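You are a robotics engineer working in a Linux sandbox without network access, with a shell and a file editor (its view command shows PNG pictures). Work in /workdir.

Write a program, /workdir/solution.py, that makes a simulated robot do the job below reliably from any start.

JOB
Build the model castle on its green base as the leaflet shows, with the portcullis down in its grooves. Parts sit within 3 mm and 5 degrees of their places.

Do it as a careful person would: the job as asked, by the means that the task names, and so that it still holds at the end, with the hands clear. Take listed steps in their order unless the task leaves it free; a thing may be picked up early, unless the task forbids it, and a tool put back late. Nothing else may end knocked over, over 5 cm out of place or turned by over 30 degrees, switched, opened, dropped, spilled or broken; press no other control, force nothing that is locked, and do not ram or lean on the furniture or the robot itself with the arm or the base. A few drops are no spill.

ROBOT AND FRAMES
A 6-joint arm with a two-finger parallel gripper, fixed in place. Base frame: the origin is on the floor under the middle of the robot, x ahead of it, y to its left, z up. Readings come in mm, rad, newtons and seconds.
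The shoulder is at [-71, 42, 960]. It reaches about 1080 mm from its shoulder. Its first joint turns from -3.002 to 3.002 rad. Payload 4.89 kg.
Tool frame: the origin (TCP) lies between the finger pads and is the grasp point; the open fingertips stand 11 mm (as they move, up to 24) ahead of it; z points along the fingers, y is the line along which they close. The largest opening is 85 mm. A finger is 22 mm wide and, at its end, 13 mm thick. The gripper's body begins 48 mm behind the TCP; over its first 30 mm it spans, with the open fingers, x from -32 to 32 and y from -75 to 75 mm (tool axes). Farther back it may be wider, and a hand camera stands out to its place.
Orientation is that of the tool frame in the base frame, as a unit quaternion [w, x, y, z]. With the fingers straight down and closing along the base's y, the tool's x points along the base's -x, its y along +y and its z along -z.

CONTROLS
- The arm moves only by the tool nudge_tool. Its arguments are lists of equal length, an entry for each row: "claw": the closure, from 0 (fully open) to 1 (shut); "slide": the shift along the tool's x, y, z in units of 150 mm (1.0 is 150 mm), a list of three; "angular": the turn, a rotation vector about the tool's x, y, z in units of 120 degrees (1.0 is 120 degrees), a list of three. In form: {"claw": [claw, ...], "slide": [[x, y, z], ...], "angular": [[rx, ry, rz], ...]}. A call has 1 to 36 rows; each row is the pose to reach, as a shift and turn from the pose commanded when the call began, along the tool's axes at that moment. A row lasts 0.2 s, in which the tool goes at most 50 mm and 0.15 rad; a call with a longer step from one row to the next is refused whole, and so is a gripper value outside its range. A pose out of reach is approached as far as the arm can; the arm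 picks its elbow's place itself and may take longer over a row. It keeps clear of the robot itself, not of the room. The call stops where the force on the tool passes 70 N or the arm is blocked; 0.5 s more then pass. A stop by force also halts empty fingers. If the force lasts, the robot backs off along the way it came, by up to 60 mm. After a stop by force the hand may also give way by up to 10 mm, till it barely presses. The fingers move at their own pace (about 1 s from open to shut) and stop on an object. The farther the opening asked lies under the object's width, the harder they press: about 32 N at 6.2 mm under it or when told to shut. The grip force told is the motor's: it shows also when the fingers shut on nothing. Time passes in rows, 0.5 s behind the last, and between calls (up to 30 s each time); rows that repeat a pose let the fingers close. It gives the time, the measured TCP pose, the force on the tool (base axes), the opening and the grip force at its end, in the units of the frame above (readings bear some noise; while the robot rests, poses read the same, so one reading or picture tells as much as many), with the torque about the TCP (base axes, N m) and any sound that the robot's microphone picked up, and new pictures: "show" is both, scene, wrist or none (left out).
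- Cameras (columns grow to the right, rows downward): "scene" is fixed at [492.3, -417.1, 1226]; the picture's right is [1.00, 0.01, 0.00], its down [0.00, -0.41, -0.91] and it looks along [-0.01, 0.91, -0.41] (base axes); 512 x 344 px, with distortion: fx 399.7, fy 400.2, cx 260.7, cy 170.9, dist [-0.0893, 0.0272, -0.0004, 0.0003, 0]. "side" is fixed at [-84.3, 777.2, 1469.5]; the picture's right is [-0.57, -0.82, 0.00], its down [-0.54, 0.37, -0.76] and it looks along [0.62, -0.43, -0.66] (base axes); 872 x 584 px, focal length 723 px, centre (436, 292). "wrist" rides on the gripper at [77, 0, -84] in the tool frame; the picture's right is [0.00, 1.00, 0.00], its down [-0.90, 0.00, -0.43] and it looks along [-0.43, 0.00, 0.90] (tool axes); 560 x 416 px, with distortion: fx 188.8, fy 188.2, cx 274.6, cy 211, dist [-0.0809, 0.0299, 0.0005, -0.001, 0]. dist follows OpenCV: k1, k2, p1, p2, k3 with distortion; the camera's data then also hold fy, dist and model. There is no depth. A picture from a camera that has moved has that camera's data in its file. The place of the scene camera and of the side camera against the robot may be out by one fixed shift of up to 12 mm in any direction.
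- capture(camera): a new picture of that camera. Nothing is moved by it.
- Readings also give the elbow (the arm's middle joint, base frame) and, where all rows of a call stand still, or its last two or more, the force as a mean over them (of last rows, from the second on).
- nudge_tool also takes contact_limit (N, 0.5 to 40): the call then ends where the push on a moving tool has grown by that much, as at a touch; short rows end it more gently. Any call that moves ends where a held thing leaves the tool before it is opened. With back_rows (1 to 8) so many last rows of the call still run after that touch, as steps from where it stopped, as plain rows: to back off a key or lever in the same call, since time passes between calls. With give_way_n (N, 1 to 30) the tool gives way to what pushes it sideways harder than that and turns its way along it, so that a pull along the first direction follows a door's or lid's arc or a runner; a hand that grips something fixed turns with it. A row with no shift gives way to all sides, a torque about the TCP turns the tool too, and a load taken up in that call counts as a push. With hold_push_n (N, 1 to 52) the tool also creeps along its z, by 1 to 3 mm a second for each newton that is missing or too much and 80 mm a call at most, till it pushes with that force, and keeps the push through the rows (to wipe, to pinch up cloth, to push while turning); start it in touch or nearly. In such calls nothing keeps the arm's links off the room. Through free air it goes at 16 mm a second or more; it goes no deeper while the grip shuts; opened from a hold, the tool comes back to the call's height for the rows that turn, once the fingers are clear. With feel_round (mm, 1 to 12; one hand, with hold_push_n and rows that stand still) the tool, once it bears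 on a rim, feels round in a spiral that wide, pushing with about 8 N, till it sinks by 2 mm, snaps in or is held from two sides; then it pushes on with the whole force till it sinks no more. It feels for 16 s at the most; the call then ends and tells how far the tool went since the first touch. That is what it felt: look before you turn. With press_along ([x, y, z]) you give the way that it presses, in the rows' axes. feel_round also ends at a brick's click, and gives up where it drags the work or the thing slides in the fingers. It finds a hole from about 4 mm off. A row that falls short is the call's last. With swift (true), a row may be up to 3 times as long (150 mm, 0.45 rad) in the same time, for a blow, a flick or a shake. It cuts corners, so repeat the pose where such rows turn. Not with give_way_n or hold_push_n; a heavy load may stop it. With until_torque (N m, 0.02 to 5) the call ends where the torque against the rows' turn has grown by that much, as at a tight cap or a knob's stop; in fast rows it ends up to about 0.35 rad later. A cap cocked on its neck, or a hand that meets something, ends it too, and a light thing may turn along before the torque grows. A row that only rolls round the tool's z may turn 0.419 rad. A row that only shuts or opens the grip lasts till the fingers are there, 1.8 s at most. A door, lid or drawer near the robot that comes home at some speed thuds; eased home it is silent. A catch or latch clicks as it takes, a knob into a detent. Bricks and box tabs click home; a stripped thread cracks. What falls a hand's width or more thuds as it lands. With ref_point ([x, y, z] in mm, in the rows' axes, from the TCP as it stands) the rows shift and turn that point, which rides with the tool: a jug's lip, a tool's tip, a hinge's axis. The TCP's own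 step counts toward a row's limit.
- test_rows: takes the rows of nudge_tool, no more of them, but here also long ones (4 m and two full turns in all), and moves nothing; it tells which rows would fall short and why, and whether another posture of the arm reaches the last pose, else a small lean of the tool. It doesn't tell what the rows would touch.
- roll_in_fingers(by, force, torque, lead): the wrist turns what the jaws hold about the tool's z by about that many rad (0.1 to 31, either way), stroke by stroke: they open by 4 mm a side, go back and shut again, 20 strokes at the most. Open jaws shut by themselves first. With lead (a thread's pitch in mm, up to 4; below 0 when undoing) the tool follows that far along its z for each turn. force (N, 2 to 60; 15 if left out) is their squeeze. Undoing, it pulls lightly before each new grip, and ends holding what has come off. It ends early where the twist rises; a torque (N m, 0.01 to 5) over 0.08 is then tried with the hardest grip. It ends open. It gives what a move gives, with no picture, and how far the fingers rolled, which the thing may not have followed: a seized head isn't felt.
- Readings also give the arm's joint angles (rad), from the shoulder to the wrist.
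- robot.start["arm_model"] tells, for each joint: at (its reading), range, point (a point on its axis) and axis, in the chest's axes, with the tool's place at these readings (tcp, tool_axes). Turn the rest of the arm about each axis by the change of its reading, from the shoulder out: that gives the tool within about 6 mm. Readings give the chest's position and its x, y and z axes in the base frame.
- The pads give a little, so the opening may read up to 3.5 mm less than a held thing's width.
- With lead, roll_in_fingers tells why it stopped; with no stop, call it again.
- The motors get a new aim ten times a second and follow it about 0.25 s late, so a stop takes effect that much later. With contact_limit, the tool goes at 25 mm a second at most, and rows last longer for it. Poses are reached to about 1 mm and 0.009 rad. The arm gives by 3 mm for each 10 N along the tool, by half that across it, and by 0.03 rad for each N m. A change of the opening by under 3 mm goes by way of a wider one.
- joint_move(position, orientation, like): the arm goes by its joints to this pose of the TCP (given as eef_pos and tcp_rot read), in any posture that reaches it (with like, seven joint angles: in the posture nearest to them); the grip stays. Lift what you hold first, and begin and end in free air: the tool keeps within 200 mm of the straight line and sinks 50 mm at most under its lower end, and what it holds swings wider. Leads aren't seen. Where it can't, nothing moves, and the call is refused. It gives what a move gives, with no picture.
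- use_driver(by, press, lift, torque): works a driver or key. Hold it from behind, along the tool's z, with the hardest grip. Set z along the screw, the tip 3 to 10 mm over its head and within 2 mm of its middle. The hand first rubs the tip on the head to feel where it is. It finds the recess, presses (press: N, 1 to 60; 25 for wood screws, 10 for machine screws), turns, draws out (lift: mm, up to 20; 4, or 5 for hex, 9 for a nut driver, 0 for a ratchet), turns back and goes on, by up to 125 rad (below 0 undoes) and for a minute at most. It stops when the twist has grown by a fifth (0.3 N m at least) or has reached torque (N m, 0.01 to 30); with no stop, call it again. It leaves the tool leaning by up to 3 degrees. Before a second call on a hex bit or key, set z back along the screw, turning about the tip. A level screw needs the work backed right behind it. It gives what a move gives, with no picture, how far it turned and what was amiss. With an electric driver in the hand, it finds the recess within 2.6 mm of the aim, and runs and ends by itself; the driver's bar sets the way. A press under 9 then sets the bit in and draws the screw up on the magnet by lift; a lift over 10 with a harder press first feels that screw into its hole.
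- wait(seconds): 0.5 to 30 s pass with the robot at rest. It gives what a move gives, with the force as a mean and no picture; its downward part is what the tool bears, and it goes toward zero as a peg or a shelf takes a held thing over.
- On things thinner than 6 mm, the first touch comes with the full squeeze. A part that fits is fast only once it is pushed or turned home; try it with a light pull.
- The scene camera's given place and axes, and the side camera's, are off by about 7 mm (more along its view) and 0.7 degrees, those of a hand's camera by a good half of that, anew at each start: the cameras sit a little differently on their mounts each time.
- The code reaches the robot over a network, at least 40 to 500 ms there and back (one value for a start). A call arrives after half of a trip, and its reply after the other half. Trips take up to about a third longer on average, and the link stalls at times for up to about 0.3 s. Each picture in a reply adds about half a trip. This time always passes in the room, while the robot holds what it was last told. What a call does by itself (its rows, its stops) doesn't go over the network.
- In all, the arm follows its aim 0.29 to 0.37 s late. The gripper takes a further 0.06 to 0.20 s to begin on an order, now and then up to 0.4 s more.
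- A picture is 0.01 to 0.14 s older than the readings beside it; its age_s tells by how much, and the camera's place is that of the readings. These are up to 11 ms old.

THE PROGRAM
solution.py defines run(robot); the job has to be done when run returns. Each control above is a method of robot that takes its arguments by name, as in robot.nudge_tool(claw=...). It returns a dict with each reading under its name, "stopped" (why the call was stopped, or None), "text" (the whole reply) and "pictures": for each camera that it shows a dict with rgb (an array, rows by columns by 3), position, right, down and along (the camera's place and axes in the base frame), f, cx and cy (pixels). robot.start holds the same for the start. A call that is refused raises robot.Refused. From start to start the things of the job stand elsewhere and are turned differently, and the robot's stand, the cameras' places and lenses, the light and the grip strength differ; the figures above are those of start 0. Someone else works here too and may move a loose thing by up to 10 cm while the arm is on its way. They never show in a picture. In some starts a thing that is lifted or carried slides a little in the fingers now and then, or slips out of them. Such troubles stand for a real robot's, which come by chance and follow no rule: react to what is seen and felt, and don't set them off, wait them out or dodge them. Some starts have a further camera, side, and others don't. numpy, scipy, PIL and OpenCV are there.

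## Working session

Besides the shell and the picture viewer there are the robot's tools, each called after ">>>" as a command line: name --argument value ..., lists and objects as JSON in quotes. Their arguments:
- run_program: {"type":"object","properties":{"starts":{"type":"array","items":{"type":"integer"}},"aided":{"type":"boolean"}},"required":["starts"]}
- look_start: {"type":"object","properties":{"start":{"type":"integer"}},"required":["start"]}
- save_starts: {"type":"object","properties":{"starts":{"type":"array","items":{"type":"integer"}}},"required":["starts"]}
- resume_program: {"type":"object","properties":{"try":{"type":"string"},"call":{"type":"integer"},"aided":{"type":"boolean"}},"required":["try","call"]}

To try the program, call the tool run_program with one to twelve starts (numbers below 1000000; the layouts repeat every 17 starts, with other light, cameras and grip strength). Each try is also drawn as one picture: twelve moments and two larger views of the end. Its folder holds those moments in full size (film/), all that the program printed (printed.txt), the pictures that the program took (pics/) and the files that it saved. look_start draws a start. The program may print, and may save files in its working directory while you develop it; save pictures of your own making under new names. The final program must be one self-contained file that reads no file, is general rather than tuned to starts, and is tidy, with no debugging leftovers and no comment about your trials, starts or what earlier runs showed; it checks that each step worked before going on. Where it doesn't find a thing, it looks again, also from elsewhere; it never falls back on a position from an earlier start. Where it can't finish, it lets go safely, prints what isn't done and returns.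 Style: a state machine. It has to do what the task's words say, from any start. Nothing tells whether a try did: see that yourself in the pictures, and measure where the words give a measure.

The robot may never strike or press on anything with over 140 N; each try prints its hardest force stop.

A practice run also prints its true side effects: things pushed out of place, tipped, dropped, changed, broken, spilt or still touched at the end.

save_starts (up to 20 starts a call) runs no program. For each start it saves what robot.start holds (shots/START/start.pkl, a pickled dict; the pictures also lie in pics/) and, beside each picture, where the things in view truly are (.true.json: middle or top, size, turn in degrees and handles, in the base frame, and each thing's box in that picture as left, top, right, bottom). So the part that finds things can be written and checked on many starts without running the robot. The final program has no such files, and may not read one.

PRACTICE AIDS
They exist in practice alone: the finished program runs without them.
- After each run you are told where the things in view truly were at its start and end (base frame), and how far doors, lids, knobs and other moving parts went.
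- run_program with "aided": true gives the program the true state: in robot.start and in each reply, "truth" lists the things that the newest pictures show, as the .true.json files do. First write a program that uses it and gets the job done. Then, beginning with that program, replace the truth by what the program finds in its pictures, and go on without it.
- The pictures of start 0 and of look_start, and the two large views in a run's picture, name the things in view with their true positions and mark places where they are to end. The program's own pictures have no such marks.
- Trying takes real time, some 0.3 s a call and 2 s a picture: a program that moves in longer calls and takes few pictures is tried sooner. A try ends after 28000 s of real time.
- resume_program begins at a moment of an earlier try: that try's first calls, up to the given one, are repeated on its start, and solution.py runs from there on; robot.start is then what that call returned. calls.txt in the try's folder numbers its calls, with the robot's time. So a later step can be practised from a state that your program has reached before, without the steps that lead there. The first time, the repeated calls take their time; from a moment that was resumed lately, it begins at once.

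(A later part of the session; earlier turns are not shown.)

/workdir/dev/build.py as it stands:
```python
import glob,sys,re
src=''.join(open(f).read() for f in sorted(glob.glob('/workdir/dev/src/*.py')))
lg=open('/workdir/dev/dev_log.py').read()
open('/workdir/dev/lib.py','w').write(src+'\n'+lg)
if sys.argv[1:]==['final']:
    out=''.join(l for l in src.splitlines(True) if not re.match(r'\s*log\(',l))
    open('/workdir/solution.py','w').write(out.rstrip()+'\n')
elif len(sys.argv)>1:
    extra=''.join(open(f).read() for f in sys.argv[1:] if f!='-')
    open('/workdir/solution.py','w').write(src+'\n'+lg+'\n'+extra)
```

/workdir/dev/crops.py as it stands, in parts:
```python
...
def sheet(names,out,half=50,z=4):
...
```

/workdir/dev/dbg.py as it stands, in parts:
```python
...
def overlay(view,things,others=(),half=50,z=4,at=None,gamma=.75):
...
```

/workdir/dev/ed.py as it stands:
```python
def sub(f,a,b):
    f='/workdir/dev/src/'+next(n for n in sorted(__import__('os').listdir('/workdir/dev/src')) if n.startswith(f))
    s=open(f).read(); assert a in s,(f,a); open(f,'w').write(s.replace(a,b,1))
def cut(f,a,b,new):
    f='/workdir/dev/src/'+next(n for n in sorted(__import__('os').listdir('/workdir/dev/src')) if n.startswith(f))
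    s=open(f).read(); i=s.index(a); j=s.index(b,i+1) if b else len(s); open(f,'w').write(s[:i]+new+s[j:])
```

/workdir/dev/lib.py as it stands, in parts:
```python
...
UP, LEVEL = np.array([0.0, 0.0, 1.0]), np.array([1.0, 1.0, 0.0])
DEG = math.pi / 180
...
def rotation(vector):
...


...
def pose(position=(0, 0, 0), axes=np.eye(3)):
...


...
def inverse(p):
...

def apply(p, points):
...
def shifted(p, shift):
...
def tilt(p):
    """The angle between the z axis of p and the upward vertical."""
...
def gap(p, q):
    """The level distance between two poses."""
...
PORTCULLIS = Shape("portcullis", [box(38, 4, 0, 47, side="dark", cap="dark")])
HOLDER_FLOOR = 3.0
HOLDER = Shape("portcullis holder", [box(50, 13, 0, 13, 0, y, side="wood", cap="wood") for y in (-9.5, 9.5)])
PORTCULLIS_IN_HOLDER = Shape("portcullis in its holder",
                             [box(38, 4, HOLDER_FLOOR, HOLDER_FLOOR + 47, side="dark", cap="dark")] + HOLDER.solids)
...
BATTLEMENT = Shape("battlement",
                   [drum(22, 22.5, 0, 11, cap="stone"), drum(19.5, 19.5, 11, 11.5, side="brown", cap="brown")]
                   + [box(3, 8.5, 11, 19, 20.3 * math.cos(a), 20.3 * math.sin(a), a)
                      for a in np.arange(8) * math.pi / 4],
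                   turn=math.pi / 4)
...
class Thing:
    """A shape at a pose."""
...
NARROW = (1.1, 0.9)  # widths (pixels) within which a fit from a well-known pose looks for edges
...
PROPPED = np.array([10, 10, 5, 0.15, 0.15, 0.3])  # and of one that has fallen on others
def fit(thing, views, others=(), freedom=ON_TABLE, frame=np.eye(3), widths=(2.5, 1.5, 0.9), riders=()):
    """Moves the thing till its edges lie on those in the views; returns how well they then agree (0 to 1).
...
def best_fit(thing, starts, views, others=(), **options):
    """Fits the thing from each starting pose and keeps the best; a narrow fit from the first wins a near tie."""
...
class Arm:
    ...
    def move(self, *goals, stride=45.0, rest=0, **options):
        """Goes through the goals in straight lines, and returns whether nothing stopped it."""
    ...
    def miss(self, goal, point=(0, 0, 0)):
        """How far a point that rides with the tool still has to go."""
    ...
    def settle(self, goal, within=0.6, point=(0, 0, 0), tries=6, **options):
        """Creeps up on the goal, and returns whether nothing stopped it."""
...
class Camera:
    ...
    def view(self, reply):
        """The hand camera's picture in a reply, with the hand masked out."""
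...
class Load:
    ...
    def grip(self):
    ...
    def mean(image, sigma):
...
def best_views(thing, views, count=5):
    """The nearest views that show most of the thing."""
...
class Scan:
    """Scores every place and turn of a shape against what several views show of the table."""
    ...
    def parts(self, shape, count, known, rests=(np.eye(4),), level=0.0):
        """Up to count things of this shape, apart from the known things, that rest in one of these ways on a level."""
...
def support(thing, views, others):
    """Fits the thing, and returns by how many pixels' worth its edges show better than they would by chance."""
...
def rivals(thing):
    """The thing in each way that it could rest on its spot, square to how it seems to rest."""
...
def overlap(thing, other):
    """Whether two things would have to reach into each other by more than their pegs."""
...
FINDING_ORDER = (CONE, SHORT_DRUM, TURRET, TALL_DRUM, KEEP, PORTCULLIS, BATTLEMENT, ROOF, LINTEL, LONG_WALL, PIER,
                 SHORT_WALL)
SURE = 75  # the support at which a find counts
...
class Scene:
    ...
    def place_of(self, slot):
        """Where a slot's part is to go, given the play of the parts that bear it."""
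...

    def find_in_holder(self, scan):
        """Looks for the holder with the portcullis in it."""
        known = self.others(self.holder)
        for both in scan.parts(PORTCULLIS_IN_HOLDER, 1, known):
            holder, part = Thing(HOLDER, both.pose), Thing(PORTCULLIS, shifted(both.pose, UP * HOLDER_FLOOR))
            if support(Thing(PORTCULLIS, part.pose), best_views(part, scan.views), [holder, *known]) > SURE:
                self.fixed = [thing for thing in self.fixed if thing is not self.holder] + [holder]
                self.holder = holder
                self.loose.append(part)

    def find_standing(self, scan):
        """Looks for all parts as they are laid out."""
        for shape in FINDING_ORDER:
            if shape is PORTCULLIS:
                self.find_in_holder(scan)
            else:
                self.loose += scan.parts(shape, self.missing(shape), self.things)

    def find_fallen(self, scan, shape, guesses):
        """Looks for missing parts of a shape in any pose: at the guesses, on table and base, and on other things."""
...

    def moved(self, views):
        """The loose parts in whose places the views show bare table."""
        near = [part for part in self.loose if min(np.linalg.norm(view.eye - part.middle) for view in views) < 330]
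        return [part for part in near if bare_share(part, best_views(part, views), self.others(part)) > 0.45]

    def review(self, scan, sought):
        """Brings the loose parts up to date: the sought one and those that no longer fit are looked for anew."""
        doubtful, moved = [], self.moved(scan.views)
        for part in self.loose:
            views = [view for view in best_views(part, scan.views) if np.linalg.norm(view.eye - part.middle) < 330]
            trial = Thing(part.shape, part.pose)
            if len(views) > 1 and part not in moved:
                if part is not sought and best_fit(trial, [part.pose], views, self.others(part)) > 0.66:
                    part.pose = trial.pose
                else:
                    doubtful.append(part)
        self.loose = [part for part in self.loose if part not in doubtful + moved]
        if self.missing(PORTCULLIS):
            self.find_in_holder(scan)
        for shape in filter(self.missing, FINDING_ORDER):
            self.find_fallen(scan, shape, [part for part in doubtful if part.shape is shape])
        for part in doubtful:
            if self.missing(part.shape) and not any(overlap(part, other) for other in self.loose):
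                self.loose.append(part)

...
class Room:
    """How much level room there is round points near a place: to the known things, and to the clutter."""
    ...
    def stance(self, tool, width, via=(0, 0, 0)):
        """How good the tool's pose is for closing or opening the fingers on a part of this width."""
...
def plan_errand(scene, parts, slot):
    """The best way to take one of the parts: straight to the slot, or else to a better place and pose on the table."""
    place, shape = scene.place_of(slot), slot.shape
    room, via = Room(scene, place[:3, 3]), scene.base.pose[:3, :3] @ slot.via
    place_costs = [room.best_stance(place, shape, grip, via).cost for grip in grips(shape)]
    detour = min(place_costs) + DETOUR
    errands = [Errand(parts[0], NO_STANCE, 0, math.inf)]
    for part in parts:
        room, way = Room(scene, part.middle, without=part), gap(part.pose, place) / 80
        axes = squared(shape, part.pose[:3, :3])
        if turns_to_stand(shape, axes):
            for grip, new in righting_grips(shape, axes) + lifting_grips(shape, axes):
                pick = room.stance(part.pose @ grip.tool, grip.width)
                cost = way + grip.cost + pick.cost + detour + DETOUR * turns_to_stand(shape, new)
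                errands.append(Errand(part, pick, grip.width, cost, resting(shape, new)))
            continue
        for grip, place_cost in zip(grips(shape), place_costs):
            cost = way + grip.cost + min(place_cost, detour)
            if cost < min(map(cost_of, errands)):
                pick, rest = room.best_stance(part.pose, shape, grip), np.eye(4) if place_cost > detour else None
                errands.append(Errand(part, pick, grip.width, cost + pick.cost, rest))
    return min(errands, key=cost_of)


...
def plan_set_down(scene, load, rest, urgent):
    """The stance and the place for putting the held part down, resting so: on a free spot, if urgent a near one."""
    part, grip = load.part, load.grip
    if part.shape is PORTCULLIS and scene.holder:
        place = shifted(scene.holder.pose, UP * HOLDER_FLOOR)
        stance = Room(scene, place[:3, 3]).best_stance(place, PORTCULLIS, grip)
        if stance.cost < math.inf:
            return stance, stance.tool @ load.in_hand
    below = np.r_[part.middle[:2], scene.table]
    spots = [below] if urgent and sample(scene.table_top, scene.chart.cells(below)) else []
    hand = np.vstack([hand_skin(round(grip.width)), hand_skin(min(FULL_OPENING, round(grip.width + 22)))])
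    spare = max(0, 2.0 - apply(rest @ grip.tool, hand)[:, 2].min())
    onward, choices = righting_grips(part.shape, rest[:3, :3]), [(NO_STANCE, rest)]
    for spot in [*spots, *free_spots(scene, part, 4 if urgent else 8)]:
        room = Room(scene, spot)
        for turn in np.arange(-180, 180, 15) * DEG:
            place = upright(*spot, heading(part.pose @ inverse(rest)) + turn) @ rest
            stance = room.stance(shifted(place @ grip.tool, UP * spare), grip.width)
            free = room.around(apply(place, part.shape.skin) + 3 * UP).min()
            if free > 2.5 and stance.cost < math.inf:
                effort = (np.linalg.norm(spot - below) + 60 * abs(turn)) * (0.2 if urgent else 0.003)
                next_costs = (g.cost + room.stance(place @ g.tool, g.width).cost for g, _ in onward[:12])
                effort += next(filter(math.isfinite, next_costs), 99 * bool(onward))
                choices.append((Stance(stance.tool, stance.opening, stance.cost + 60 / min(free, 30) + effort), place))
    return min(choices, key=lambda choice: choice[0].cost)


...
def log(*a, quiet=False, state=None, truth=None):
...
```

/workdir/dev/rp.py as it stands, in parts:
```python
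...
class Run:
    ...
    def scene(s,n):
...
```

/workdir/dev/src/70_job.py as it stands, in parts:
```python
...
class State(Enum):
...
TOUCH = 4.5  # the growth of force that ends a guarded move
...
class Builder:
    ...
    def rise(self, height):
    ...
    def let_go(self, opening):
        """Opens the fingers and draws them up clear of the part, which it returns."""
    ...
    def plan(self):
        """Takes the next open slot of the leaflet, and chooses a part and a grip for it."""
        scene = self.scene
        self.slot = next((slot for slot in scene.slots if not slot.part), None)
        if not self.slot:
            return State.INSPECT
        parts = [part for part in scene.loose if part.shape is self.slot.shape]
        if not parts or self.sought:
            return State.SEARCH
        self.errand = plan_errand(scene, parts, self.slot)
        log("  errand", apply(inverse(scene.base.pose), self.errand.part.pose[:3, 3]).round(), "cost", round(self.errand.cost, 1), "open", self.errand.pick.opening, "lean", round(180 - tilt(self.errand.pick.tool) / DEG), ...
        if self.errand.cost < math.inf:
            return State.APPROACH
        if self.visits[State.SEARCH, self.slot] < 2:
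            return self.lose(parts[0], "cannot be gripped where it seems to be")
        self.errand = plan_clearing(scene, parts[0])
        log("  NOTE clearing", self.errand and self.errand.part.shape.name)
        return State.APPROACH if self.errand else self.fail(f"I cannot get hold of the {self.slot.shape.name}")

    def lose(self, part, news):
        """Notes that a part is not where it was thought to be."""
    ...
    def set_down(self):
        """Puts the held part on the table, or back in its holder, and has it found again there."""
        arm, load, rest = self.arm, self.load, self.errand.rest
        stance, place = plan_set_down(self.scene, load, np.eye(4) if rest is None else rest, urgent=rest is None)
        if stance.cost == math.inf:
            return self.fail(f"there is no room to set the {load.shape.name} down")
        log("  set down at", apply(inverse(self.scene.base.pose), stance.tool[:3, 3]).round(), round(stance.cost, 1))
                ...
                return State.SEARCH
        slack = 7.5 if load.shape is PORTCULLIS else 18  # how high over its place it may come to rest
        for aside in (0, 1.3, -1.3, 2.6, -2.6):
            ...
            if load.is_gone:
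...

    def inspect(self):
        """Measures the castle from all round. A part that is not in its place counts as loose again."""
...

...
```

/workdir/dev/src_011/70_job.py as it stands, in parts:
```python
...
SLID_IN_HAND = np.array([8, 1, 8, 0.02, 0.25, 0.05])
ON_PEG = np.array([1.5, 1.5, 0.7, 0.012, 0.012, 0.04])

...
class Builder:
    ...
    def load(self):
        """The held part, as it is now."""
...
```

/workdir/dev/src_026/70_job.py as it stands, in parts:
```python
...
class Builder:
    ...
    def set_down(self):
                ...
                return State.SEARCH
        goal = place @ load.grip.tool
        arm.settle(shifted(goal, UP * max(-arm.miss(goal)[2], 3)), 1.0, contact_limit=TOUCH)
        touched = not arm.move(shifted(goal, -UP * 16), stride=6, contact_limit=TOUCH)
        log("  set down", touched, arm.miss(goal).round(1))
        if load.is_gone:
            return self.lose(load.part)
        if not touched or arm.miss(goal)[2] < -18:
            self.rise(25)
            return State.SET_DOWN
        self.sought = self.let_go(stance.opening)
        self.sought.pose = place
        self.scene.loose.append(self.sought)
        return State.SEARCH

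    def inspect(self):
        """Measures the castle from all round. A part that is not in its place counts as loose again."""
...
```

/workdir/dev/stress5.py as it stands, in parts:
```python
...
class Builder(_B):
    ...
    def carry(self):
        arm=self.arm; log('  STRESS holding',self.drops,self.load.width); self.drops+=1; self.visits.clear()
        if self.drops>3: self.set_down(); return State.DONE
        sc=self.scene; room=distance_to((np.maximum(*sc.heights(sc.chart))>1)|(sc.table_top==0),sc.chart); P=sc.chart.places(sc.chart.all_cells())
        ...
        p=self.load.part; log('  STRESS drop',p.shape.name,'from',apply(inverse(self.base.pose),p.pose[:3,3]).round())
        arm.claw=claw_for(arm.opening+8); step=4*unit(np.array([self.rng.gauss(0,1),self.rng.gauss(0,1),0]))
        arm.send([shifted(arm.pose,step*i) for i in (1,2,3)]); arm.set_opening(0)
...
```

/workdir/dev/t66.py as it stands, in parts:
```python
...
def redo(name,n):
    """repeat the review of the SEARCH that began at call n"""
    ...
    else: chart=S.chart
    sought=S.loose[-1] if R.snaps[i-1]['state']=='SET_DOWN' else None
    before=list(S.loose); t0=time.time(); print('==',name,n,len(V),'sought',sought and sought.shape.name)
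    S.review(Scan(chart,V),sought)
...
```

```bash
cd /workdir/dev; cp -r src src_028; python3 - <<'E'
from ed import *
cut('60','''    def find_in_holder(self, scan):''','''    def find_standing''','''    def find_in_holder(self, scan):
        """Looks for the holder with the portcullis in it: upright in its middle, unless it clearly stands otherwise."""
        known = self.others(self.holder)
        for both in scan.parts(PORTCULLIS_IN_HOLDER, 1, known):
            holder, part = Thing(HOLDER, both.pose), Thing(PORTCULLIS, shifted(both.pose, UP * HOLDER_FLOOR))
            views, others, loose = best_views(part, scan.views), [holder, *known], Thing(PORTCULLIS, part.pose)
            starts = [part.pose @ pose((x, 0, 0), rotation([lean, 0, 0]))
                      for x, lean in product((0, -7, 7), (0, -0.13, 0.13))]
            gain = best_fit(loose, starts, views, others, freedom=IN_HOLDER, frame=both.pose[:3, :3])
            gain -= fit(part, views, others, np.zeros(6), widths=NARROW)
            log("  holder", round(gain, 2), (inverse(part.pose) @ loose.pose)[:3, 3].round(1), round(tilt(loose.pose) / DEG, 1))
            part = loose if gain > 0.1 else part
            if support(Thing(PORTCULLIS, part.pose), views, others) > SURE:
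                self.fixed = [thing for thing in self.fixed if thing is not self.holder] + [holder]
                self.holder = holder
                self.loose.append(part)

''')
sub('60','''ON_PEG = ''','''IN_HOLDER = np.array([5, 1, 0, 0.06, 0, 0.02])  # freedom of the portcullis in its holder
ON_PEG = ''')
sub('60','''    def moved(self, views):''','''    def on_seats(self, part, views):
        """Guesses for a part that may have dropped onto an open seat right under where it was."""
        for slot in self.slots:
            guess = Thing(slot.shape, self.place_of(slot))
            if slot.shape is part.shape and not slot.part and gap(guess.pose, part.pose) < 30:
                starts = [shifted(guess.pose, UP * height) for height in (0, 4, 7.5)]
                best_fit(guess, starts, best_views(guess, views), self.things, freedom=PROPPED)
                yield guess

    def moved(self, views):''')
sub('60','''        for shape in filter(self.missing, FINDING_ORDER):
            self.find_fallen(scan, shape, [part for part in doubtful if part.shape is shape])''','''        guesses = doubtful + list(self.on_seats(sought, scan.views) if sought else ())
        for shape in filter(self.missing, FINDING_ORDER):
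            self.find_fallen(scan, shape, [guess for guess in guesses if guess.shape is shape])''')
sub('65','''    room, via = Room(scene, place[:3, 3]), scene.base.pose[:3, :3] @ slot.via
    place_costs''','''    room, via = Room(scene, place[:3, 3], None if parts[1:] else parts[0]), scene.base.pose[:3, :3] @ slot.via
    place_costs''')
cut('65','''    if part.shape is PORTCULLIS and scene.holder:''','''    below = np.r_''','')
sub('70','''        self.errand = plan_errand(scene, parts, self.slot)
''','''        strays = [part for part in parts if part.bottom > scene.table + 8 or tilt(part.pose) > 0.3]
        for choice in [[part] for part in strays] + [parts] * (parts != strays):
            self.errand = plan_errand(scene, choice, self.slot)
            if self.errand.cost < math.inf:
''')
cut('70','''        log("  errand",''','''        if self.visits[State.SEARCH, self.slot] < 2''','''                log("  errand", apply(inverse(scene.base.pose), self.errand.part.pose[:3, 3]).round(), "cost", round(self.errand.cost, 1), "open", self.errand.pick.opening, "lean", round(180 - tilt(self.errand.pick.tool) / DEG), "NOTE detour" * (self.errand.rest is not None))
                return State.APPROACH
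''')
sub('70','''        """Takes the next open slot of the leaflet, and chooses a part and a grip for it."""''','''        """Takes the next open slot of the leaflet, and chooses a part and a grip for it; fallen parts come first."""''')
sub('70','''Puts the held part on the table, or back in its holder, and has it found again there.''','''Puts the held part on the table, and has it found again there.''')
cut('70','''        slack = 7.5 if''','''    def inspect''','''        goal = place @ load.grip.tool
        arm.settle(shifted(goal, UP * max(-arm.miss(goal)[2], 3)), 0.8, load.foot, contact_limit=TOUCH)
        touched = not arm.move(shifted(goal, -UP * 16), stride=6, contact_limit=TOUCH)
        log("  set down", touched, arm.miss(goal).round(1))
        if load.is_gone:
            return self.lose(load.part, "has slipped out of the fingers")
        if not touched or arm.miss(goal)[2] < -18:
            self.rise(max(6, arm.miss(goal)[2] + 14))
            return State.SET_DOWN
        self.sought = self.let_go(stance.opening)
        self.sought.pose = place
        self.scene.loose.append(self.sought)
        return State.SEARCH

''')
E
diff <(sed -n '/def set_down/,/def inspect/p' src_026/70_job.py) <(sed -n '/def set_down/,/def inspect/p' src/70_job.py); sed -n '/def plan(self)/,/def lose/p' src/70_job.py | cut -c1-150
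python3 build.py
cat > t93.py <<'E'
from t66 import *
redo('028_start245',397); redo('028_start245',405); R,S,V=redo('028_start245',504)
sl=[s for s in S.slots if not s.part and s.shape is BATTLEMENT][0]
for run in ('028_start24%d'%k for k in range(6)):
    R=Run(run); i=[k for k,x in enumerate(R.snaps) if x['state']=='SURVEY'][0]; n,end=R.snaps[i]['n'],R.snaps[i+1]['n']
    x=R.snaps[i+1]; R.snap=lambda n:x; S=R.scene(end); S.loose=[t for t in S.loose if t.shape is not PORTCULLIS]; S.holder=next(t for t in S.fixed if t.shape is HOLDER)
    print(run); S.find_in_holder(Scan(S.chart,[R.view(k) for k in R.pics if n<k<=end]))
E
python3 - <<'E'
s=open('/workdir/dev/t66.py').read()
s=s.replace("sought=S.loose[-1] if R.snaps[i-1]['state']=='SET_DOWN' else None","sought=S.loose[-1] if R.snaps[i-1]['state']=='SET_DOWN' else None\n    if sought is None and R.snaps[i-1]['state'] in ('CARRY','SEAT','LIFT'): sought=Thing(S.slot.shape,R.view(n).tool@R.snaps[i-1]['held'])")
open('/workdir/dev/t66.py','w').write(s)
E
python3 t93.py | cut -c1-250
```

```text
2c2
<         """Puts the held part on the table, or back in its holder, and has it found again there."""
---
>         """Puts the held part on the table, and has it found again there."""
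13c13
<         arm.settle(shifted(goal, UP * max(-arm.miss(goal)[2], 3)), 1.0, contact_limit=TOUCH)
---
>         arm.settle(shifted(goal, UP * max(-arm.miss(goal)[2], 3)), 0.8, load.foot, contact_limit=TOUCH)
17c17
<             return self.lose(load.part)
---
>             return self.lose(load.part, "has slipped out of the fingers")
19c19
<             self.rise(25)
---
>             self.rise(max(6, arm.miss(goal)[2] + 14))
    def plan(self):
        """Takes the next open slot of the leaflet, and chooses a part and a grip for it; fallen parts come first."""
        scene = self.scene
        self.slot = next((slot for slot in scene.slots if not slot.part), None)
        if not self.slot:
            return State.INSPECT
        parts = [part for part in scene.loose if part.shape is self.slot.shape]
        if not parts or self.sought:
            return State.SEARCH
        strays = [part for part in parts if part.bottom > scene.table + 8 or tilt(part.pose) > 0.3]
        for choice in [[part] for part in strays] + [parts] * (parts != strays):
            self.errand = plan_errand(scene, choice, self.slot)
            if self.errand.cost < math.inf:
                log("  errand", apply(inverse(scene.base.pose), self.errand.part.pose[:3, 3]).round(), "cost", round(self.errand.cost, 1), "open", sel
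                return State.APPROACH
        if self.visits[State.SEARCH, self.slot] < 2:
            return self.lose(parts[0], "cannot be gripped where it seems to be")
        self.errand = plan_clearing(scene, parts[0])
        log("  NOTE clearing", self.errand and self.errand.part.shape.name)
        return State.APPROACH if self.errand else self.fail(f"I cannot get hold of the {self.slot.shape.name}")

    def lose(self, part, news):
== 028_start245 397 5 sought None
  holder 0.32 [ 6.5 -2.8  0.5] 11.4
   -> portcullis [-185.  -13.   26.] tilt 11 
   missing [] 3 s
== 028_start245 405 5 sought None
  holder 0.31 [ 6.7 -2.7  0.5] 11.6
   -> portcullis [-185.  -13.   26.] tilt 12 
   missing [] 4 s
== 028_start245 504 5 sought battlement
  holder 0.41 [ 6.2 -0.5  0.3] 8.8
  confirm battlement [(1, -85, -60, 77, 402), (0, -85, -60, 77, 401), (0, -85, -60, 77, 401), (0, -85, -60, 77, 401), (0, -85, -60, 77, 401), (168, -85, -59, 71, 195), (167, -85, -59, 72, 186), (167, -85, -59, 71, 186), (167, -85, -59, 72, 185)]
   -> portcullis [-184.  -14.   26.] tilt 9 
   -> battlement [-85. -60.  77.] tilt 1 truth off [ 1. -0. -0.] tilt 0
   missing [] 59 s
028_start240
  holder 0.0 [0.  0.2 0. ] 0.4
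028_start241
  holder 0.0 [0.2 0.1 0. ] 0.3
028_start242
  holder -0.01 [-0.1 -0.4  0. ] 1.1
028_start243
  holder -0.0 [ 0.3 -0.8  0. ] 1.4
028_start244
  holder 0.01 [-0.1 -1.2  0. ] 1.5
028_start245
  holder 0.0 [-0.2  0.1  0. ] 0.3
```

```bash
cd /workdir/dev; cat > t94.py <<'E'
from rp import *
import collections
out=collections.defaultdict(list)
for run in ('028_start24%d'%k for k in range(6)):
    R=Run(run); snaps=R.snaps
    for i,x in enumerate(snaps[:-1]):
        if x['state']!='SEARCH': continue
        n,end=x['n'],snaps[i+1]['n']; pics=[k for k in R.pics if n<k<=end]
        if len(pics)>7: continue
        R.snap=lambda n:x; S=R.scene(n)
        for sl in S.slots:
            if sl.part and sl.part.pose[1,3]<-1500: sl.part=None
        V=[R.view(k) for k in pics]; mid=np.mean([v.tool[:3,3] for v in V],0)
        for sl in S.slots:
            if sl.part or not all(u.part for u in sl.on) or gap(S.place_of(sl),pose(mid))>110: continue
            if sl is not S.slot and not any(s.part for s in S.slots[max(0,S.slots.index(sl)-3):]): continue
            for g in S.on_seats(Thing(sl.shape,S.place_of(sl)),V):
                m=[support(t,best_views(t,V),S.things) for t in [g,*rivals(g)] if not any(overlap(t,o) for o in S.things)]
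                out[sl.shape.name].append((round(max(m,default=-999)),run[-3:],n))
for k,v in out.items(): print(k,len(v),sorted(v,reverse=True)[:6])
E
timeout 500 python3 t94.py
```

```text
battlement 20 [(402, '245', 504), (0, '245', 721), (0, '245', 453), (-999, '245', 721), (-999, '245', 445), (-999, '245', 437)]
tall drum 3 [(438, '242', 67), (-999, '242', 110), (-999, '241', 116)]
short wall 8 [(49, '241', 318), (45, '242', 244), (37, '241', 324), (0, '241', 651), (0, '241', 460), (-3, '243', 304)]
gate pier 5 [(103, '245', 287), (68, '241', 318), (60, '241', 324), (0, '241', 460), (0, '241', 460)]
short drum 14 [(124, '245', 565), (105, '245', 685), (60, '245', 653), (11, '242', 974), (0, '245', 721), (0, '242', 868)]
cone roof 1 [(0, '242', 868)]
turret 2 [(-24, '242', 974), (-999, '242', 968)]
portcullis 4 [(34, '245', 467), (19, '245', 504), (0, '245', 721), (0, '245', 453)]
lintel 2 [(31, '245', 467), (0, '245', 453)]
numpy/_core/fromnumeric.py:3860: RuntimeWarning: Mean of empty slice.
  return _methods._mean(a, axis=axis, dtype=dtype,
numpy/_core/_methods.py:144: RuntimeWarning: invalid value encountered in scalar divide
  ret = ret.dtype.type(ret / rcount)
```

```bash
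cd /workdir/dev; python3 - <<'E'
from ed import *
sub('60','''                best_fit(guess, starts, best_views(guess, views), self.things, freedom=PROPPED)
                yield guess''','''                if best_fit(guess, starts, best_views(guess, views), self.things, freedom=PROPPED) > 0.62:
                    yield guess''')
E
python3 build.py; timeout 500 python3 t94.py 2>/dev/null
cat > t95.py <<'E'
from rp import *
for name,n in (('028_start241',290),('028_start241',324),('028_start242',73)):
    R=Run(name);x=[y for y in R.snaps if y['n']>=n and y['state']=='PLAN'][0];R.snap=lambda n:x;S=R.scene(n)
    slot=next(s for s in S.slots if not s.part); parts=[p for p in S.loose if p.shape is slot.shape]
    for p in parts:
        e=plan_errand(S,[p],slot); print(name,n,slot.shape.name,apply(inverse(S.base.pose),p.middle).round(),round(e.cost,1),e.rest is not None)
E
python3 t95.py
```

```text
tall drum 1 [(438, '242', 67)]
portcullis 2 [(34, '245', 467), (19, '245', 504)]
battlement 1 [(402, '245', 504)]
028_start241 290 short wall [-292.   21.   21.] 11.4 False
028_start241 290 short wall [126. -22.  21.] 44.8 True
028_start241 324 short wall [126. -22.  21.] 42.7 True
028_start242 73 tall drum [218. 210.  28.] 9.6 False
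028_start242 73 tall drum [-325.  147.   28.] 8.7 False
028_start242 73 tall drum [104. 234.  28.] 8.6 False
028_start242 73 tall drum [-85.  61.  47.] 5.3 False
```

```bash
cd /workdir/dev; sed -i 's/step=4\*unit(np.array(\[self.rng.gauss(0,1),self.rng.gauss(0,1),0\]))/step=7*unit(arm.pose[:3,1]*LEVEL)*self.rng.choice([-1,1])/' stress5.py; sed -i 's/if self.drops>3: self.set_down(); return State.DONE/if self.drops>4: self.set_down(); return State.DONE\n        if self.drops==1: log("  STRESS drop portcullis from set-down"); return State.SET_DOWN/' stress5.py; python3 build.py stress5.py; python3 -m py_compile ../solution.py && echo ok
```

```text
ok
```

>>> run_program --starts '[250,251,252,253]' --aided true

```text
start 250: the program ran to its end; ended at 1280 s after 334 calls; force stops 0; side effects: none; picture: runs/029_start250/film.png
truly, at the start (base frame, mm): castle base middle [512.0, 471.0, 752.0], turned -45.0 degrees; tall tower drum middle [453.0, 854.0, 768.0], turned 142.0 degrees; tall tower drum middle [417.0, 793.0, 768.0], turned 118.0 degrees; tall tower drum middle [715.0, 410.0, 768.0], turned -50.0 degrees; tall tower drum middle [853.0, 461.0, 768.0], turned 5.0 degrees; short tower drum middle [500.0, 715.0, 757.0], turned -173.0 degrees; red cone roof middle [558.0, 632.0, 761.0], turned 88.0 degrees; round battlement middle [448.0, 661.0, 749.0], turned 47.0 degrees; short castle wall middle [315.0, 639.0, 761.0], turned 77.0 degrees; gate pier middle [524.0, 829.0, 767.0], turned -121.0 degrees; short tower drum middle [770.0, 321.0, 757.0], turned -58.0 degrees; red cone roof middle [782.0, 542.0, 761.0], turned 134.0 degrees; round battlement middle [692.0, 267.0, 749.0], turned 114.0 degrees; short castle wall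 middle [615.0, 320.0, 761.0], turned -38.0 degrees; gate pier middle [569.0, 275.0, 767.0], turned -12.0 degrees; long castle wall middle [608.0, 713.0, 761.0], turned 118.0 degrees
truly, at the end (base frame, mm): castle base middle [512.0, 471.0, 752.0], turned -45.0 degrees; tall tower drum middle [453.0, 854.0, 768.0], turned 142.0 degrees; tall tower drum middle [417.0, 793.0, 768.0], turned 118.0 degrees; tall tower drum middle [715.0, 410.0, 768.0], turned -50.0 degrees; tall tower drum middle [853.0, 461.0, 768.0], turned 5.0 degrees; short tower drum middle [500.0, 715.0, 757.0], turned -173.0 degrees; red cone roof middle [558.0, 632.0, 761.0], turned 88.0 degrees; round battlement middle [448.0, 661.0, 749.0], turned 47.0 degrees; short castle wall middle [315.0, 639.0, 761.0], turned 77.0 degrees; gate pier middle [524.0, 829.0, 767.0], turned -121.0 degrees; short tower drum middle [770.0, 321.0, 757.0], turned -58.0 degrees; red cone roof middle [782.0, 542.0, 761.0], turned 134.0 degrees; round battlement middle [692.0, 267.0, 749.0], turned 114.0 degrees; short castle wall middle [615.0, 320.0, 761.0], turned -38.0 degrees; gate pier middle [569.0, 275.0, 767.0], turned -12.0 degrees; long castle wall middle [608.0, 713.0, 761.0], turned 118.0 degrees
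225 s: the portcullis has slipped out of the fingers.
Stopped, since I could not find a missing part. Not done: portcullis, keep, tall drum, tall drum, tall drum, tall drum, long wall, short wall, short wall, gate pier, gate pier, lintel, battlement, battlement, short drum, short drum, cone roof, cone roof, keep roof, turret.

start 251: the program ran to its end; ended at 465 s after 130 calls; force stops 0; side effects: none; picture: runs/029_start251/film.png
truly, at the start (base frame, mm): castle base middle [540.0, 66.0, 752.0], turned -94.0 degrees; tall tower drum middle [701.0, 388.0, 768.0], turned 166.0 degrees; tall tower drum middle [748.0, 308.0, 768.0], turned -115.0 degrees; tall tower drum middle [884.0, -214.0, 768.0], turned 14.0 degrees; tall tower drum middle [656.0, -134.0, 768.0], turned -117.0 degrees; short tower drum middle [661.0, 314.0, 757.0], turned 10.0 degrees; red cone roof middle [630.0, 251.0, 761.0], turned -92.0 degrees; round battlement middle [456.0, 284.0, 749.0], turned 60.0 degrees; short castle wall middle [543.0, 301.0, 761.0], turned -175.0 degrees; gate pier middle [777.0, 427.0, 767.0], turned 144.0 degrees; short tower drum middle [568.0, -221.0, 757.0], turned 35.0 degrees; red cone roof middle [552.0, -150.0, 761.0], turned 145.0 degrees; round battlement middle [467.0, -94.0, 749.0], turned -1.0 degrees; short castle wall middle [557.0, -87.0, 761.0], turned -12.0 degrees; gate pier middle [645.0, -200.0, 767.0], turned -179.0 degrees; long castle wall middle [773.0, 165.0, 761.0], turned -86.0 degrees
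truly, at the end (base frame, mm): castle base middle [540.0, 66.0, 752.0], turned -94.0 degrees; tall tower drum middle [701.0, 388.0, 768.0], turned 166.0 degrees; tall tower drum middle [748.0, 308.0, 768.0], turned -115.0 degrees; tall tower drum middle [884.0, -214.0, 768.0], turned 14.0 degrees; tall tower drum middle [656.0, -134.0, 768.0], turned -117.0 degrees; short tower drum middle [661.0, 314.0, 757.0], turned 10.0 degrees; red cone roof middle [630.0, 251.0, 761.0], turned -92.0 degrees; round battlement middle [456.0, 284.0, 749.0], turned 60.0 degrees; short castle wall middle [543.0, 301.0, 761.0], turned -175.0 degrees; gate pier middle [777.0, 427.0, 767.0], turned 144.0 degrees; short tower drum middle [568.0, -221.0, 757.0], turned 35.0 degrees; red cone roof middle [552.0, -150.0, 761.0], turned 145.0 degrees; round battlement middle [467.0, -94.0, 749.0], turned -1.0 degrees; short castle wall middle [557.0, -87.0, 761.0], turned -12.0 degrees; gate pier middle [645.0, -200.0, 767.0], turned -179.0 degrees; long castle wall middle [773.0, 165.0, 761.0], turned -86.0 degrees
226 s: the portcullis has slipped out of the fingers.
309 s: the portcullis has slipped out of the fingers.
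389 s: the portcullis has slipped out of the fingers.
The castle is built.

start 252: the program ran to its end; ended at 546 s after 146 calls; force stops 0; side effects: none; picture: runs/029_start252/film.png
truly, at the start (base frame, mm): castle base middle [489.0, 437.0, 752.0], turned -43.0 degrees; tall tower drum middle [496.0, 737.0, 768.0], turned -161.0 degrees; tall tower drum middle [308.0, 488.0, 768.0], turned -3.0 degrees; tall tower drum middle [922.0, 492.0, 768.0], turned -82.0 degrees; tall tower drum middle [817.0, 408.0, 768.0], turned -156.0 degrees; short tower drum middle [487.0, 645.0, 757.0], turned 100.0 degrees; red cone roof middle [363.0, 821.0, 761.0], turned -24.0 degrees; round battlement middle [243.0, 537.0, 749.0], turned 167.0 degrees; short castle wall middle [313.0, 613.0, 761.0], turned 24.0 degrees; gate pier middle [393.0, 725.0, 767.0], turned -139.0 degrees; short tower drum middle [652.0, 350.0, 757.0], turned 24.0 degrees; red cone roof middle [714.0, 401.0, 761.0], turned -105.0 degrees; round battlement middle [554.0, 269.0, 749.0], turned -95.0 degrees; short castle wall middle [655.0, 203.0, 761.0], turned 76.0 degrees; gate pier middle [660.0, 485.0, 767.0], turned -31.0 degrees; long castle wall middle [608.0, 640.0, 761.0], turned -48.0 degrees
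truly, at the end (base frame, mm): castle base middle [489.0, 437.0, 752.0], turned -43.0 degrees; tall tower drum middle [496.0, 737.0, 768.0], turned -161.0 degrees; tall tower drum middle [308.0, 488.0, 768.0], turned -3.0 degrees; tall tower drum middle [922.0, 492.0, 768.0], turned -82.0 degrees; tall tower drum middle [817.0, 408.0, 768.0], turned -156.0 degrees; short tower drum middle [487.0, 645.0, 757.0], turned 100.0 degrees; red cone roof middle [363.0, 821.0, 761.0], turned -24.0 degrees; round battlement middle [243.0, 537.0, 749.0], turned 167.0 degrees; short castle wall middle [317.0, 611.0, 761.0], turned 25.0 degrees; gate pier middle [393.0, 725.0, 767.0], turned -139.0 degrees; short tower drum middle [652.0, 350.0, 757.0], turned 24.0 degrees; red cone roof middle [714.0, 401.0, 761.0], turned -105.0 degrees; round battlement middle [554.0, 269.0, 749.0], turned -95.0 degrees; short castle wall middle [655.0, 203.0, 761.0], turned 76.0 degrees; gate pier middle [660.0, 485.0, 767.0], turned -31.0 degrees; long castle wall middle [608.0, 640.0, 761.0], turned -48.0 degrees
235 s: the portcullis has slipped out of the fingers.
319 s: the portcullis has slipped out of the fingers.
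403 s: the portcullis has slipped out of the fingers.
422 s: the portcullis cannot be gripped where it seems to be.
The castle is built.

start 253: the program ran to its end; ended at 1287 s after 353 calls; force stops 0; side effects: none; picture: runs/029_start253/film.png
truly, at the start (base frame, mm): castle base middle [414.0, 428.0, 752.0], turned -45.0 degrees; tall tower drum middle [367.0, 775.0, 768.0], turned 125.0 degrees; tall tower drum middle [326.0, 602.0, 768.0], turned -48.0 degrees; tall tower drum middle [523.0, 313.0, 768.0], turned -148.0 degrees; tall tower drum middle [685.0, 365.0, 768.0], turned 163.0 degrees; short tower drum middle [294.0, 849.0, 757.0], turned -40.0 degrees; red cone roof middle [399.0, 644.0, 761.0], turned 149.0 degrees; round battlement middle [194.0, 569.0, 749.0], turned -138.0 degrees; short castle wall middle [249.0, 635.0, 761.0], turned 29.0 degrees; gate pier middle [223.0, 512.0, 767.0], turned 28.0 degrees; short tower drum middle [620.0, 417.0, 757.0], turned -88.0 degrees; red cone roof middle [588.0, 354.0, 761.0], turned -138.0 degrees; round battlement middle [533.0, 183.0, 749.0], turned 21.0 degrees; short castle wall middle [617.0, 257.0, 761.0], turned 26.0 degrees; gate pier middle [829.0, 469.0, 767.0], turned 105.0 degrees; long castle wall middle [670.0, 475.0, 761.0], turned -56.0 degrees
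truly, at the end (base frame, mm): castle base middle [414.0, 428.0, 752.0], turned -45.0 degrees; tall tower drum middle [367.0, 775.0, 768.0], turned 125.0 degrees; tall tower drum middle [329.0, 616.0, 768.0], turned -48.0 degrees; tall tower drum middle [523.0, 313.0, 768.0], turned -148.0 degrees; tall tower drum middle [685.0, 365.0, 768.0], turned 163.0 degrees; short tower drum middle [294.0, 849.0, 757.0], turned -40.0 degrees; red cone roof middle [399.0, 644.0, 761.0], turned 149.0 degrees; round battlement middle [245.0, 652.0, 749.0], turned -15.0 degrees; short castle wall middle [319.0, 691.0, 761.0], turned 28.0 degrees; gate pier middle [223.0, 512.0, 767.0], turned 28.0 degrees; short tower drum middle [620.0, 417.0, 757.0], turned -88.0 degrees; red cone roof middle [588.0, 354.0, 761.0], turned -138.0 degrees; round battlement middle [533.0, 183.0, 749.0], turned 21.0 degrees; short castle wall middle [617.0, 257.0, 761.0], turned 26.0 degrees; gate pier middle [829.0, 469.0, 767.0], turned 105.0 degrees; long castle wall middle [670.0, 475.0, 761.0], turned -56.0 degrees
230 s: the portcullis has slipped out of the fingers.
310 s: the portcullis has slipped out of the fingers.
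334 s: the portcullis cannot be gripped where it seems to be.
Stopped, since I could not find a missing part. Not done: portcullis, keep, tall drum, tall drum, tall drum, tall drum, long wall, short wall, short wall, gate pier, gate pier, lintel, battlement, battlement, short drum, short drum, cone roof, cone roof, keep roof, turret.
```

```bash
cd /workdir/dev; python3 st2.py 029 | cut -c1-420; grep -n -A44 "STRESS drop portcullis from \[" ../runs/029_start250/out.txt | cut -c1-230 | head -70
```

```text
== 029_start250 cpu 1290 calls 334
   [43] portcullis from set-down | D43 S49 lying[0. 0. 1.] [-161. 19. 24.]
   [67] portcullis from [-221. 8. 25.] | dropped S72 S80 S103 S126 S149 S172 S195 S218 S241 S264 S287 S310 S333
== 029_start251 cpu 330 calls 130
   [43] portcullis from set-down | D43 S49 lying[0. 0. 1.] [-157. -58. 24.]
   [65] portcullis from [-123. 117. 36.] | dropped S70 lying[0. 0. 1.] [-123. 119. 24.]
   [85] portcullis from [-193. -38. 65.] | dropped S90 lying[0. 0. 1.] [-194. -37. 24.]
   [106] portcullis from [-157. -54. 38.] | dropped S111 lying[0. 0. 1.] [-156. -54. 24.]
== 029_start252 cpu 324 calls 146
   [44] portcullis from set-down | D44 S50 lying[0. 0. 1.] [-215. -41. 24.]
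   [66] portcullis from [-197. 44. 65.] | dropped S71 lying[0. 0. 1.] [-198. 43. 24.]
   [87] portcullis from [-228. -48. 33.] | dropped S92 lying[0. 0. 1.] [-227. -48. 24.]
   [108] portcullis from [-275. 16. 67.] | dropped S113 lying[0. 0. 1.] [-273. 13. 24.] S120
== 029_start253 cpu 731 calls 353
   [42] portcullis from set-down | D42 S48 lying[0. 0. 1.] [-148. -45. 24.]
   [66] portcullis from [-219. -26. 48.] | dropped S71 lying[0. 0. 1.] [-216. -27. 24.]
   [87] portcullis from [-227. -19. 36.] | dropped S92 lying[0. 1. 0.] [-224. 4. 2.] S100 D118 S124 lying[0. 1. 0.] [-225. 4. 2.] D139 S144 D160 S166 D186 S190 D208 S212 D232 S237 D257 S261 D278 S282 D300 S304 D322 S327 D348 S352
40:  STRESS drop portcullis from [-221.    8.   25.]
41-  dropped portcullis [-66.  22.  25.]
42-[72] 225s SEARCH portcullis
43-  holder 0.18 [4.9 7.2 0.9] 15.7
44-  confirm portcullis [(86, -446, -69, 10, 52), (83, -446, -69, 10, 50), (90, -456, -90, 19, 40), (90, -456, -90, 19, 40), (90, -456, -90, 19, 40), (0, -450, -90, 24, 35), (0, -450, -90, 24, 35), (93, -461, -78, 16, 34), (92, -4
45-  search [('portcullis', 1)] 
46-[80] 249s SEARCH portcullis
47-  holder 0.19 [7.5 3.5 0.4] 11.1
48-  confirm portcullis [(90, -480, 24, 19, 47), (90, -480, 24, 19, 47), (90, -480, 24, 19, 47), (90, 405, -54, 19, 36), (90, 405, -54, 19, 36), (0, 397, -53, 24, 34), (0, 397, -53, 24, 34), (0, 397, -53, 24, 34), (0, -488, 26, 24
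49-  search [('portcullis', 1)] 
50-[103] 344s PLAN portcullis
51-[103] 344s SEARCH portcullis
52-  confirm portcullis [(90, -453, 25, 19, 56), (90, -453, 25, 19, 56), (90, -453, 25, 19, 56), (88, -443, -74, 15, 49), (90, -515, 25, 19, 42), (90, -515, 25, 19, 42), (90, -448, 15, 2, 40), (90, -448, 15, 2, 40), (90, -452, 19,
53-  search [('portcullis', 1)] 
54-[126] 434s PLAN portcullis
55-[126] 434s SEARCH portcullis
56-  holder 0.05 [-5.8  0.2  0. ] 1.6
57-  confirm portcullis [(0, 343, -74, 24, 60), (0, 343, -74, 24, 60), (0, 343, -74, 24, 60), (90, 342, -64, 2, 53), (90, 342, -64, 2, 53), (90, 340, -77, 19, 53), (90, 340, -77, 19, 53), (90, 337, -65, 2, 44), (90, 337, -65, 2, 4
58-  search [('portcullis', 1)] 
59-[149] 524s PLAN portcullis
60-[149] 524s SEARCH portcullis
61-  holder 0.2 [-4.8  6.5  0.8] 15.3
62-  confirm portcullis [(0, 381, -50, 24, 31), (0, 381, -50, 24, 31), (0, 381, -50, 24, 31), (90, 385, -52, 19, 30), (90, 385, -52, 19, 30), (90, -469, 25, 19, 25), (90, -469, 25, 19, 25), (90, -469, 25, 19, 25), (0, -475, 24, 24
63-  search [('portcullis', 1)] 
64-[172] 615s PLAN portcullis
65-[172] 615s SEARCH portcullis
66-  holder 0.23 [6.6 4.  1.1] 18.9
67-  confirm portcullis [(90, -492, 25, 19, 60), (90, -492, 25, 19, 60), (90, -492, 25, 19, 60), (0, -487, 26, 24, 49), (0, -487, 26, 24, 49), (90, 388, -27, 19, 32), (90, 388, -27, 19, 32), (0, 388, -27, 24, 30), (0, 388, -27, 24
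68-  search [('portcullis', 1)] 
69-[195] 705s PLAN portcullis
70-[195] 705s SEARCH portcullis
71-  holder 0.02 [4.  0.3 0. ] 1.5
72-  confirm portcullis [(0, 370, -75, 24, 35), (0, 370, -75, 24, 35), (0, 370, -75, 24, 35), (90, 421, -106, 91, 25), (66, 428, -108, 88, 24), (90, 369, -79, 19, 22), (90, 369, -79, 19, 22), (90, 368, -63, 2, 22), (90, 368, -63, 
73-  search [('portcullis', 1)] 
74-[218] 796s PLAN portcullis
75-[218] 796s SEARCH portcullis
76-  holder 0.21 [7.4 3.3 0.4] 10.7
77-  confirm portcullis [(90, -488, 24, 19, 46), (90, -488, 24, 19, 46), (90, -488, 24, 19, 46), (90, 386, -52, 19, 40), (90, 386, -52, 19, 40), (0, 394, -53, 24, 39), (0, 394, -53, 24, 39), (0, 394, -53, 24, 39), (0, -489, 26, 24
78-  search [('portcullis', 1)] 
79-[241] 887s PLAN portcullis
80-[241] 887s SEARCH portcullis
81-  holder 0.23 [8.2 6.3 1.6] 21.1
82-  confirm portcullis [(90, -453, 26, 19, 55), (90, -453, 26, 19, 55), (90, -453, 26, 19, 55), (90, -448, 15, 2, 43), (90, -448, 15, 2, 43), (90, -512, 25, 19, 43), (90, -512, 25, 19, 43), (90, -452, 20, 2, 41), (90, -452, 20, 2
83-  search [('portcullis', 1)] 
84-[264] 978s PLAN portcullis
```

```bash
cd /workdir/dev; grep -n "STRESS drop" ../runs/029_start253/out.txt; awk '/STRESS drop portcullis from \[/{n++} n>=2' ../runs/029_start253/out.txt | cut -c1-200 | grep -v "follow\|in hand" | head -75
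```

```text
19:  STRESS drop portcullis from set-down
40:  STRESS drop portcullis from [-219.  -26.   48.]
58:  STRESS drop portcullis from [-227.  -19.   36.]
  STRESS drop portcullis from [-227.  -19.   36.]
  dropped portcullis [13. 29. 36.]
[92] 310s SEARCH portcullis
  holder 0.06 [0.9 0.7 0.1] 4.1
  confirm portcullis [(90, -224, 4, 2, 360), (90, -224, 4, 2, 360), (90, -224, 4, 2, 360), (90, -222, -2, 2, 103), (90, -222, -2, 2, 103), (90, -218, 10, 19, 44), (90, -218, 10, 19, 44), (112, -461, -
  confirm battlement [(0, -283, -43, 10, 340), (0, -283, -43, 10, 340), (0, -283, -43, 10, 340), (0, -283, -43, 10, 340), (0, -283, -43, 10, 340), (180, -279, -43, 10, 93), (180, -279, -43, 10, 93), (
  search [] 
  STRESS lying portcullis [0. 1. 0.] [-224.    4.    2.]
[100] 334s PLAN portcullis
[100] 334s SEARCH portcullis
  holder 0.08 [-5.5  0.4  0.1] 4.1
  confirm portcullis [(90, -224, 4, 2, 366), (90, -224, 4, 2, 366), (90, -224, 4, 2, 366), (90, -222, -2, 2, 108), (90, -222, -2, 2, 108), (90, -216, 11, 19, 60), (90, -216, 11, 19, 60), (36, -431, -1
  search [] 
  STRESS lying portcullis [0. 1. 0.] [-224.    4.    2.]
[107] 386s PLAN portcullis
  NOTE clearing short wall
[107] 386s APPROACH portcullis
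[108] 422s GRASP portcullis
  closed 14.1 14 [-0.4  0.5  0.4] [-0.2 -0.1  0.8]
[117] 436s LIFT portcullis
[118] 438s SET_DOWN portcullis
  set down at [-254.  120.   40.] 5.0
  set down True [ 0.   1.6 -0.1]
[124] 454s SEARCH portcullis
  confirm short wall [(0, -253, 119, 21, 407), (0, -253, 119, 21, 407), (0, -253, 119, 21, 407), (0, -253, 119, 21, 407), (0, -253, 119, 21, 407), (0, -253, 119, 21, 407), (180, -253, 118, 21, 310), (
  search [] 
  STRESS lying portcullis [0. 1. 0.] [-225.    4.    2.]
[131] 474s PLAN portcullis
  NOTE clearing tall drum
[131] 474s APPROACH portcullis
[132] 508s GRASP portcullis
  closed 40.0 40 [ 0.1  0.4 -0.8] [ 0.3 -0.2  0.8]
[138] 519s LIFT portcullis
[139] 522s SET_DOWN portcullis
  set down at [-194.   73.   46.] 4.7
  set down True [-0.5  0.7  0.1]
[144] 533s SEARCH portcullis
  confirm tall drum [(0, -193, 73, 28, 380), (0, -193, 73, 28, 380), (0, -193, 73, 28, 380), (0, -193, 73, 28, 380), (0, -193, 73, 28, 380), (0, -193, 73, 28, 380), (0, -193, 73, 28, 380), (0, -193, 7
  search [] 
  STRESS lying portcullis [0. 1. 0.] [-224.    4.    2.]
[151] 553s PLAN portcullis
  NOTE clearing battlement
[151] 553s APPROACH portcullis
[152] 585s GRASP portcullis
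  closed 45.0 45 [ 0. -0. -0.] [-0.4 -0.1  0.3]
[159] 598s LIFT portcullis
[160] 600s SET_DOWN portcullis
  set down at [-278.   41.   25.] 6.7
  set down True [-1.5 -0.2  0. ]
[166] 618s SEARCH portcullis
  confirm battlement [(0, -277, 41, 10, 303), (0, -277, 41, 10, 303), (0, -277, 41, 10, 303), (0, -277, 41, 10, 303), (0, -277, 41, 10, 303), (0, -276, 42, 10, 301), (0, -276, 42, 10, 301), (0, -276, 
  search [] 
  STRESS lying portcullis [0. 1. 0.] [-225.    4.    2.]
[174] 642s PLAN portcullis
  NOTE clearing battlement
[174] 642s APPROACH portcullis
[176] 678s GRASP portcullis
  closed 44.8 45 [-0.1 -0.4  0.1] [-0.9  0.2  0.8]
[185] 692s LIFT portcullis
[186] 695s SET_DOWN portcullis
  set down at [-278.   40.   25.] 6.1
  set down True [ 0.  -0.4  0.2]
[190] 704s SEARCH portcullis
  confirm battlement [(0, -278, 40, 10, 314), (0, -278, 40, 10, 314), (0, -278, 40, 10, 314), (0, -278, 40, 10, 314), (0, -278, 40, 10, 314), (0, -277, 40, 10, 313), (0, -277, 40, 10, 313), (0, -277, 
  search [] 
  STRESS lying portcullis [0. 1. 0.] [-224.    4.    2.]
[197] 722s PLAN portcullis
  NOTE clearing battlement
[197] 722s APPROACH portcullis
[199] 756s GRASP portcullis
  closed 44.7 45 [-0.1 -0.   0.1] [-0.5  0.3  1. ]
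[207] 770s LIFT portcullis
[208] 773s SET_DOWN portcullis
  set down at [-278.   40.   25.] 6.1
  set down True [-1.   0.7 -0.2]
```

```bash
cd /workdir/dev; cat > t96.py <<'E'
from rp import *
ims=[]
def show(name,n,ns,at,half=55):
    R=Run(name); S=R.scene(n)
    H=[t for t in S.fixed if t.shape is HOLDER][0]
    P=[t for t in S.loose if t.shape is PORTCULLIS]
    print(name,n,[(t.shape.name,apply(inverse(S.base.pose),t.middle).round()) for t in S.loose+[H] if gap(t.pose,pose(apply(S.base.pose,at)))<120])
    for k in ns:
        v=R.view(k); ims.append(cv2.putText(overlay(v,[H]+P,half=half,z=180/half,at=apply(S.base.pose,at)),name[-3:]+' '+str(v.n),(5,20),0,.7,(0,255,255),2))
show('029_start250',80,(76,77,78,80),(-221,8,10))
show('029_start253',131,(96,97,98,100),(-224,4,0),70)
sheet(ims,4)
E
python3 t96.py
```

```text
029_start250 80 [('battlement', array([-179.,   89.,   10.])), ('short wall', array([-257.,  -21.,   21.])), ('portcullis holder', array([-184.,  -41.,    6.]))]
029_start253 131 [('tall drum', array([-185.,   61.,   28.])), ('gate pier', array([-195.,  -76.,   28.])), ('battlement', array([-283.,  -43.,   10.])), ('portcullis', array([-225.,    4.,    2.])), ('short wall', array([-253.,  119.,   21.])), ('portcullis holder', array([-173.,    4.,    6.]))]
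```

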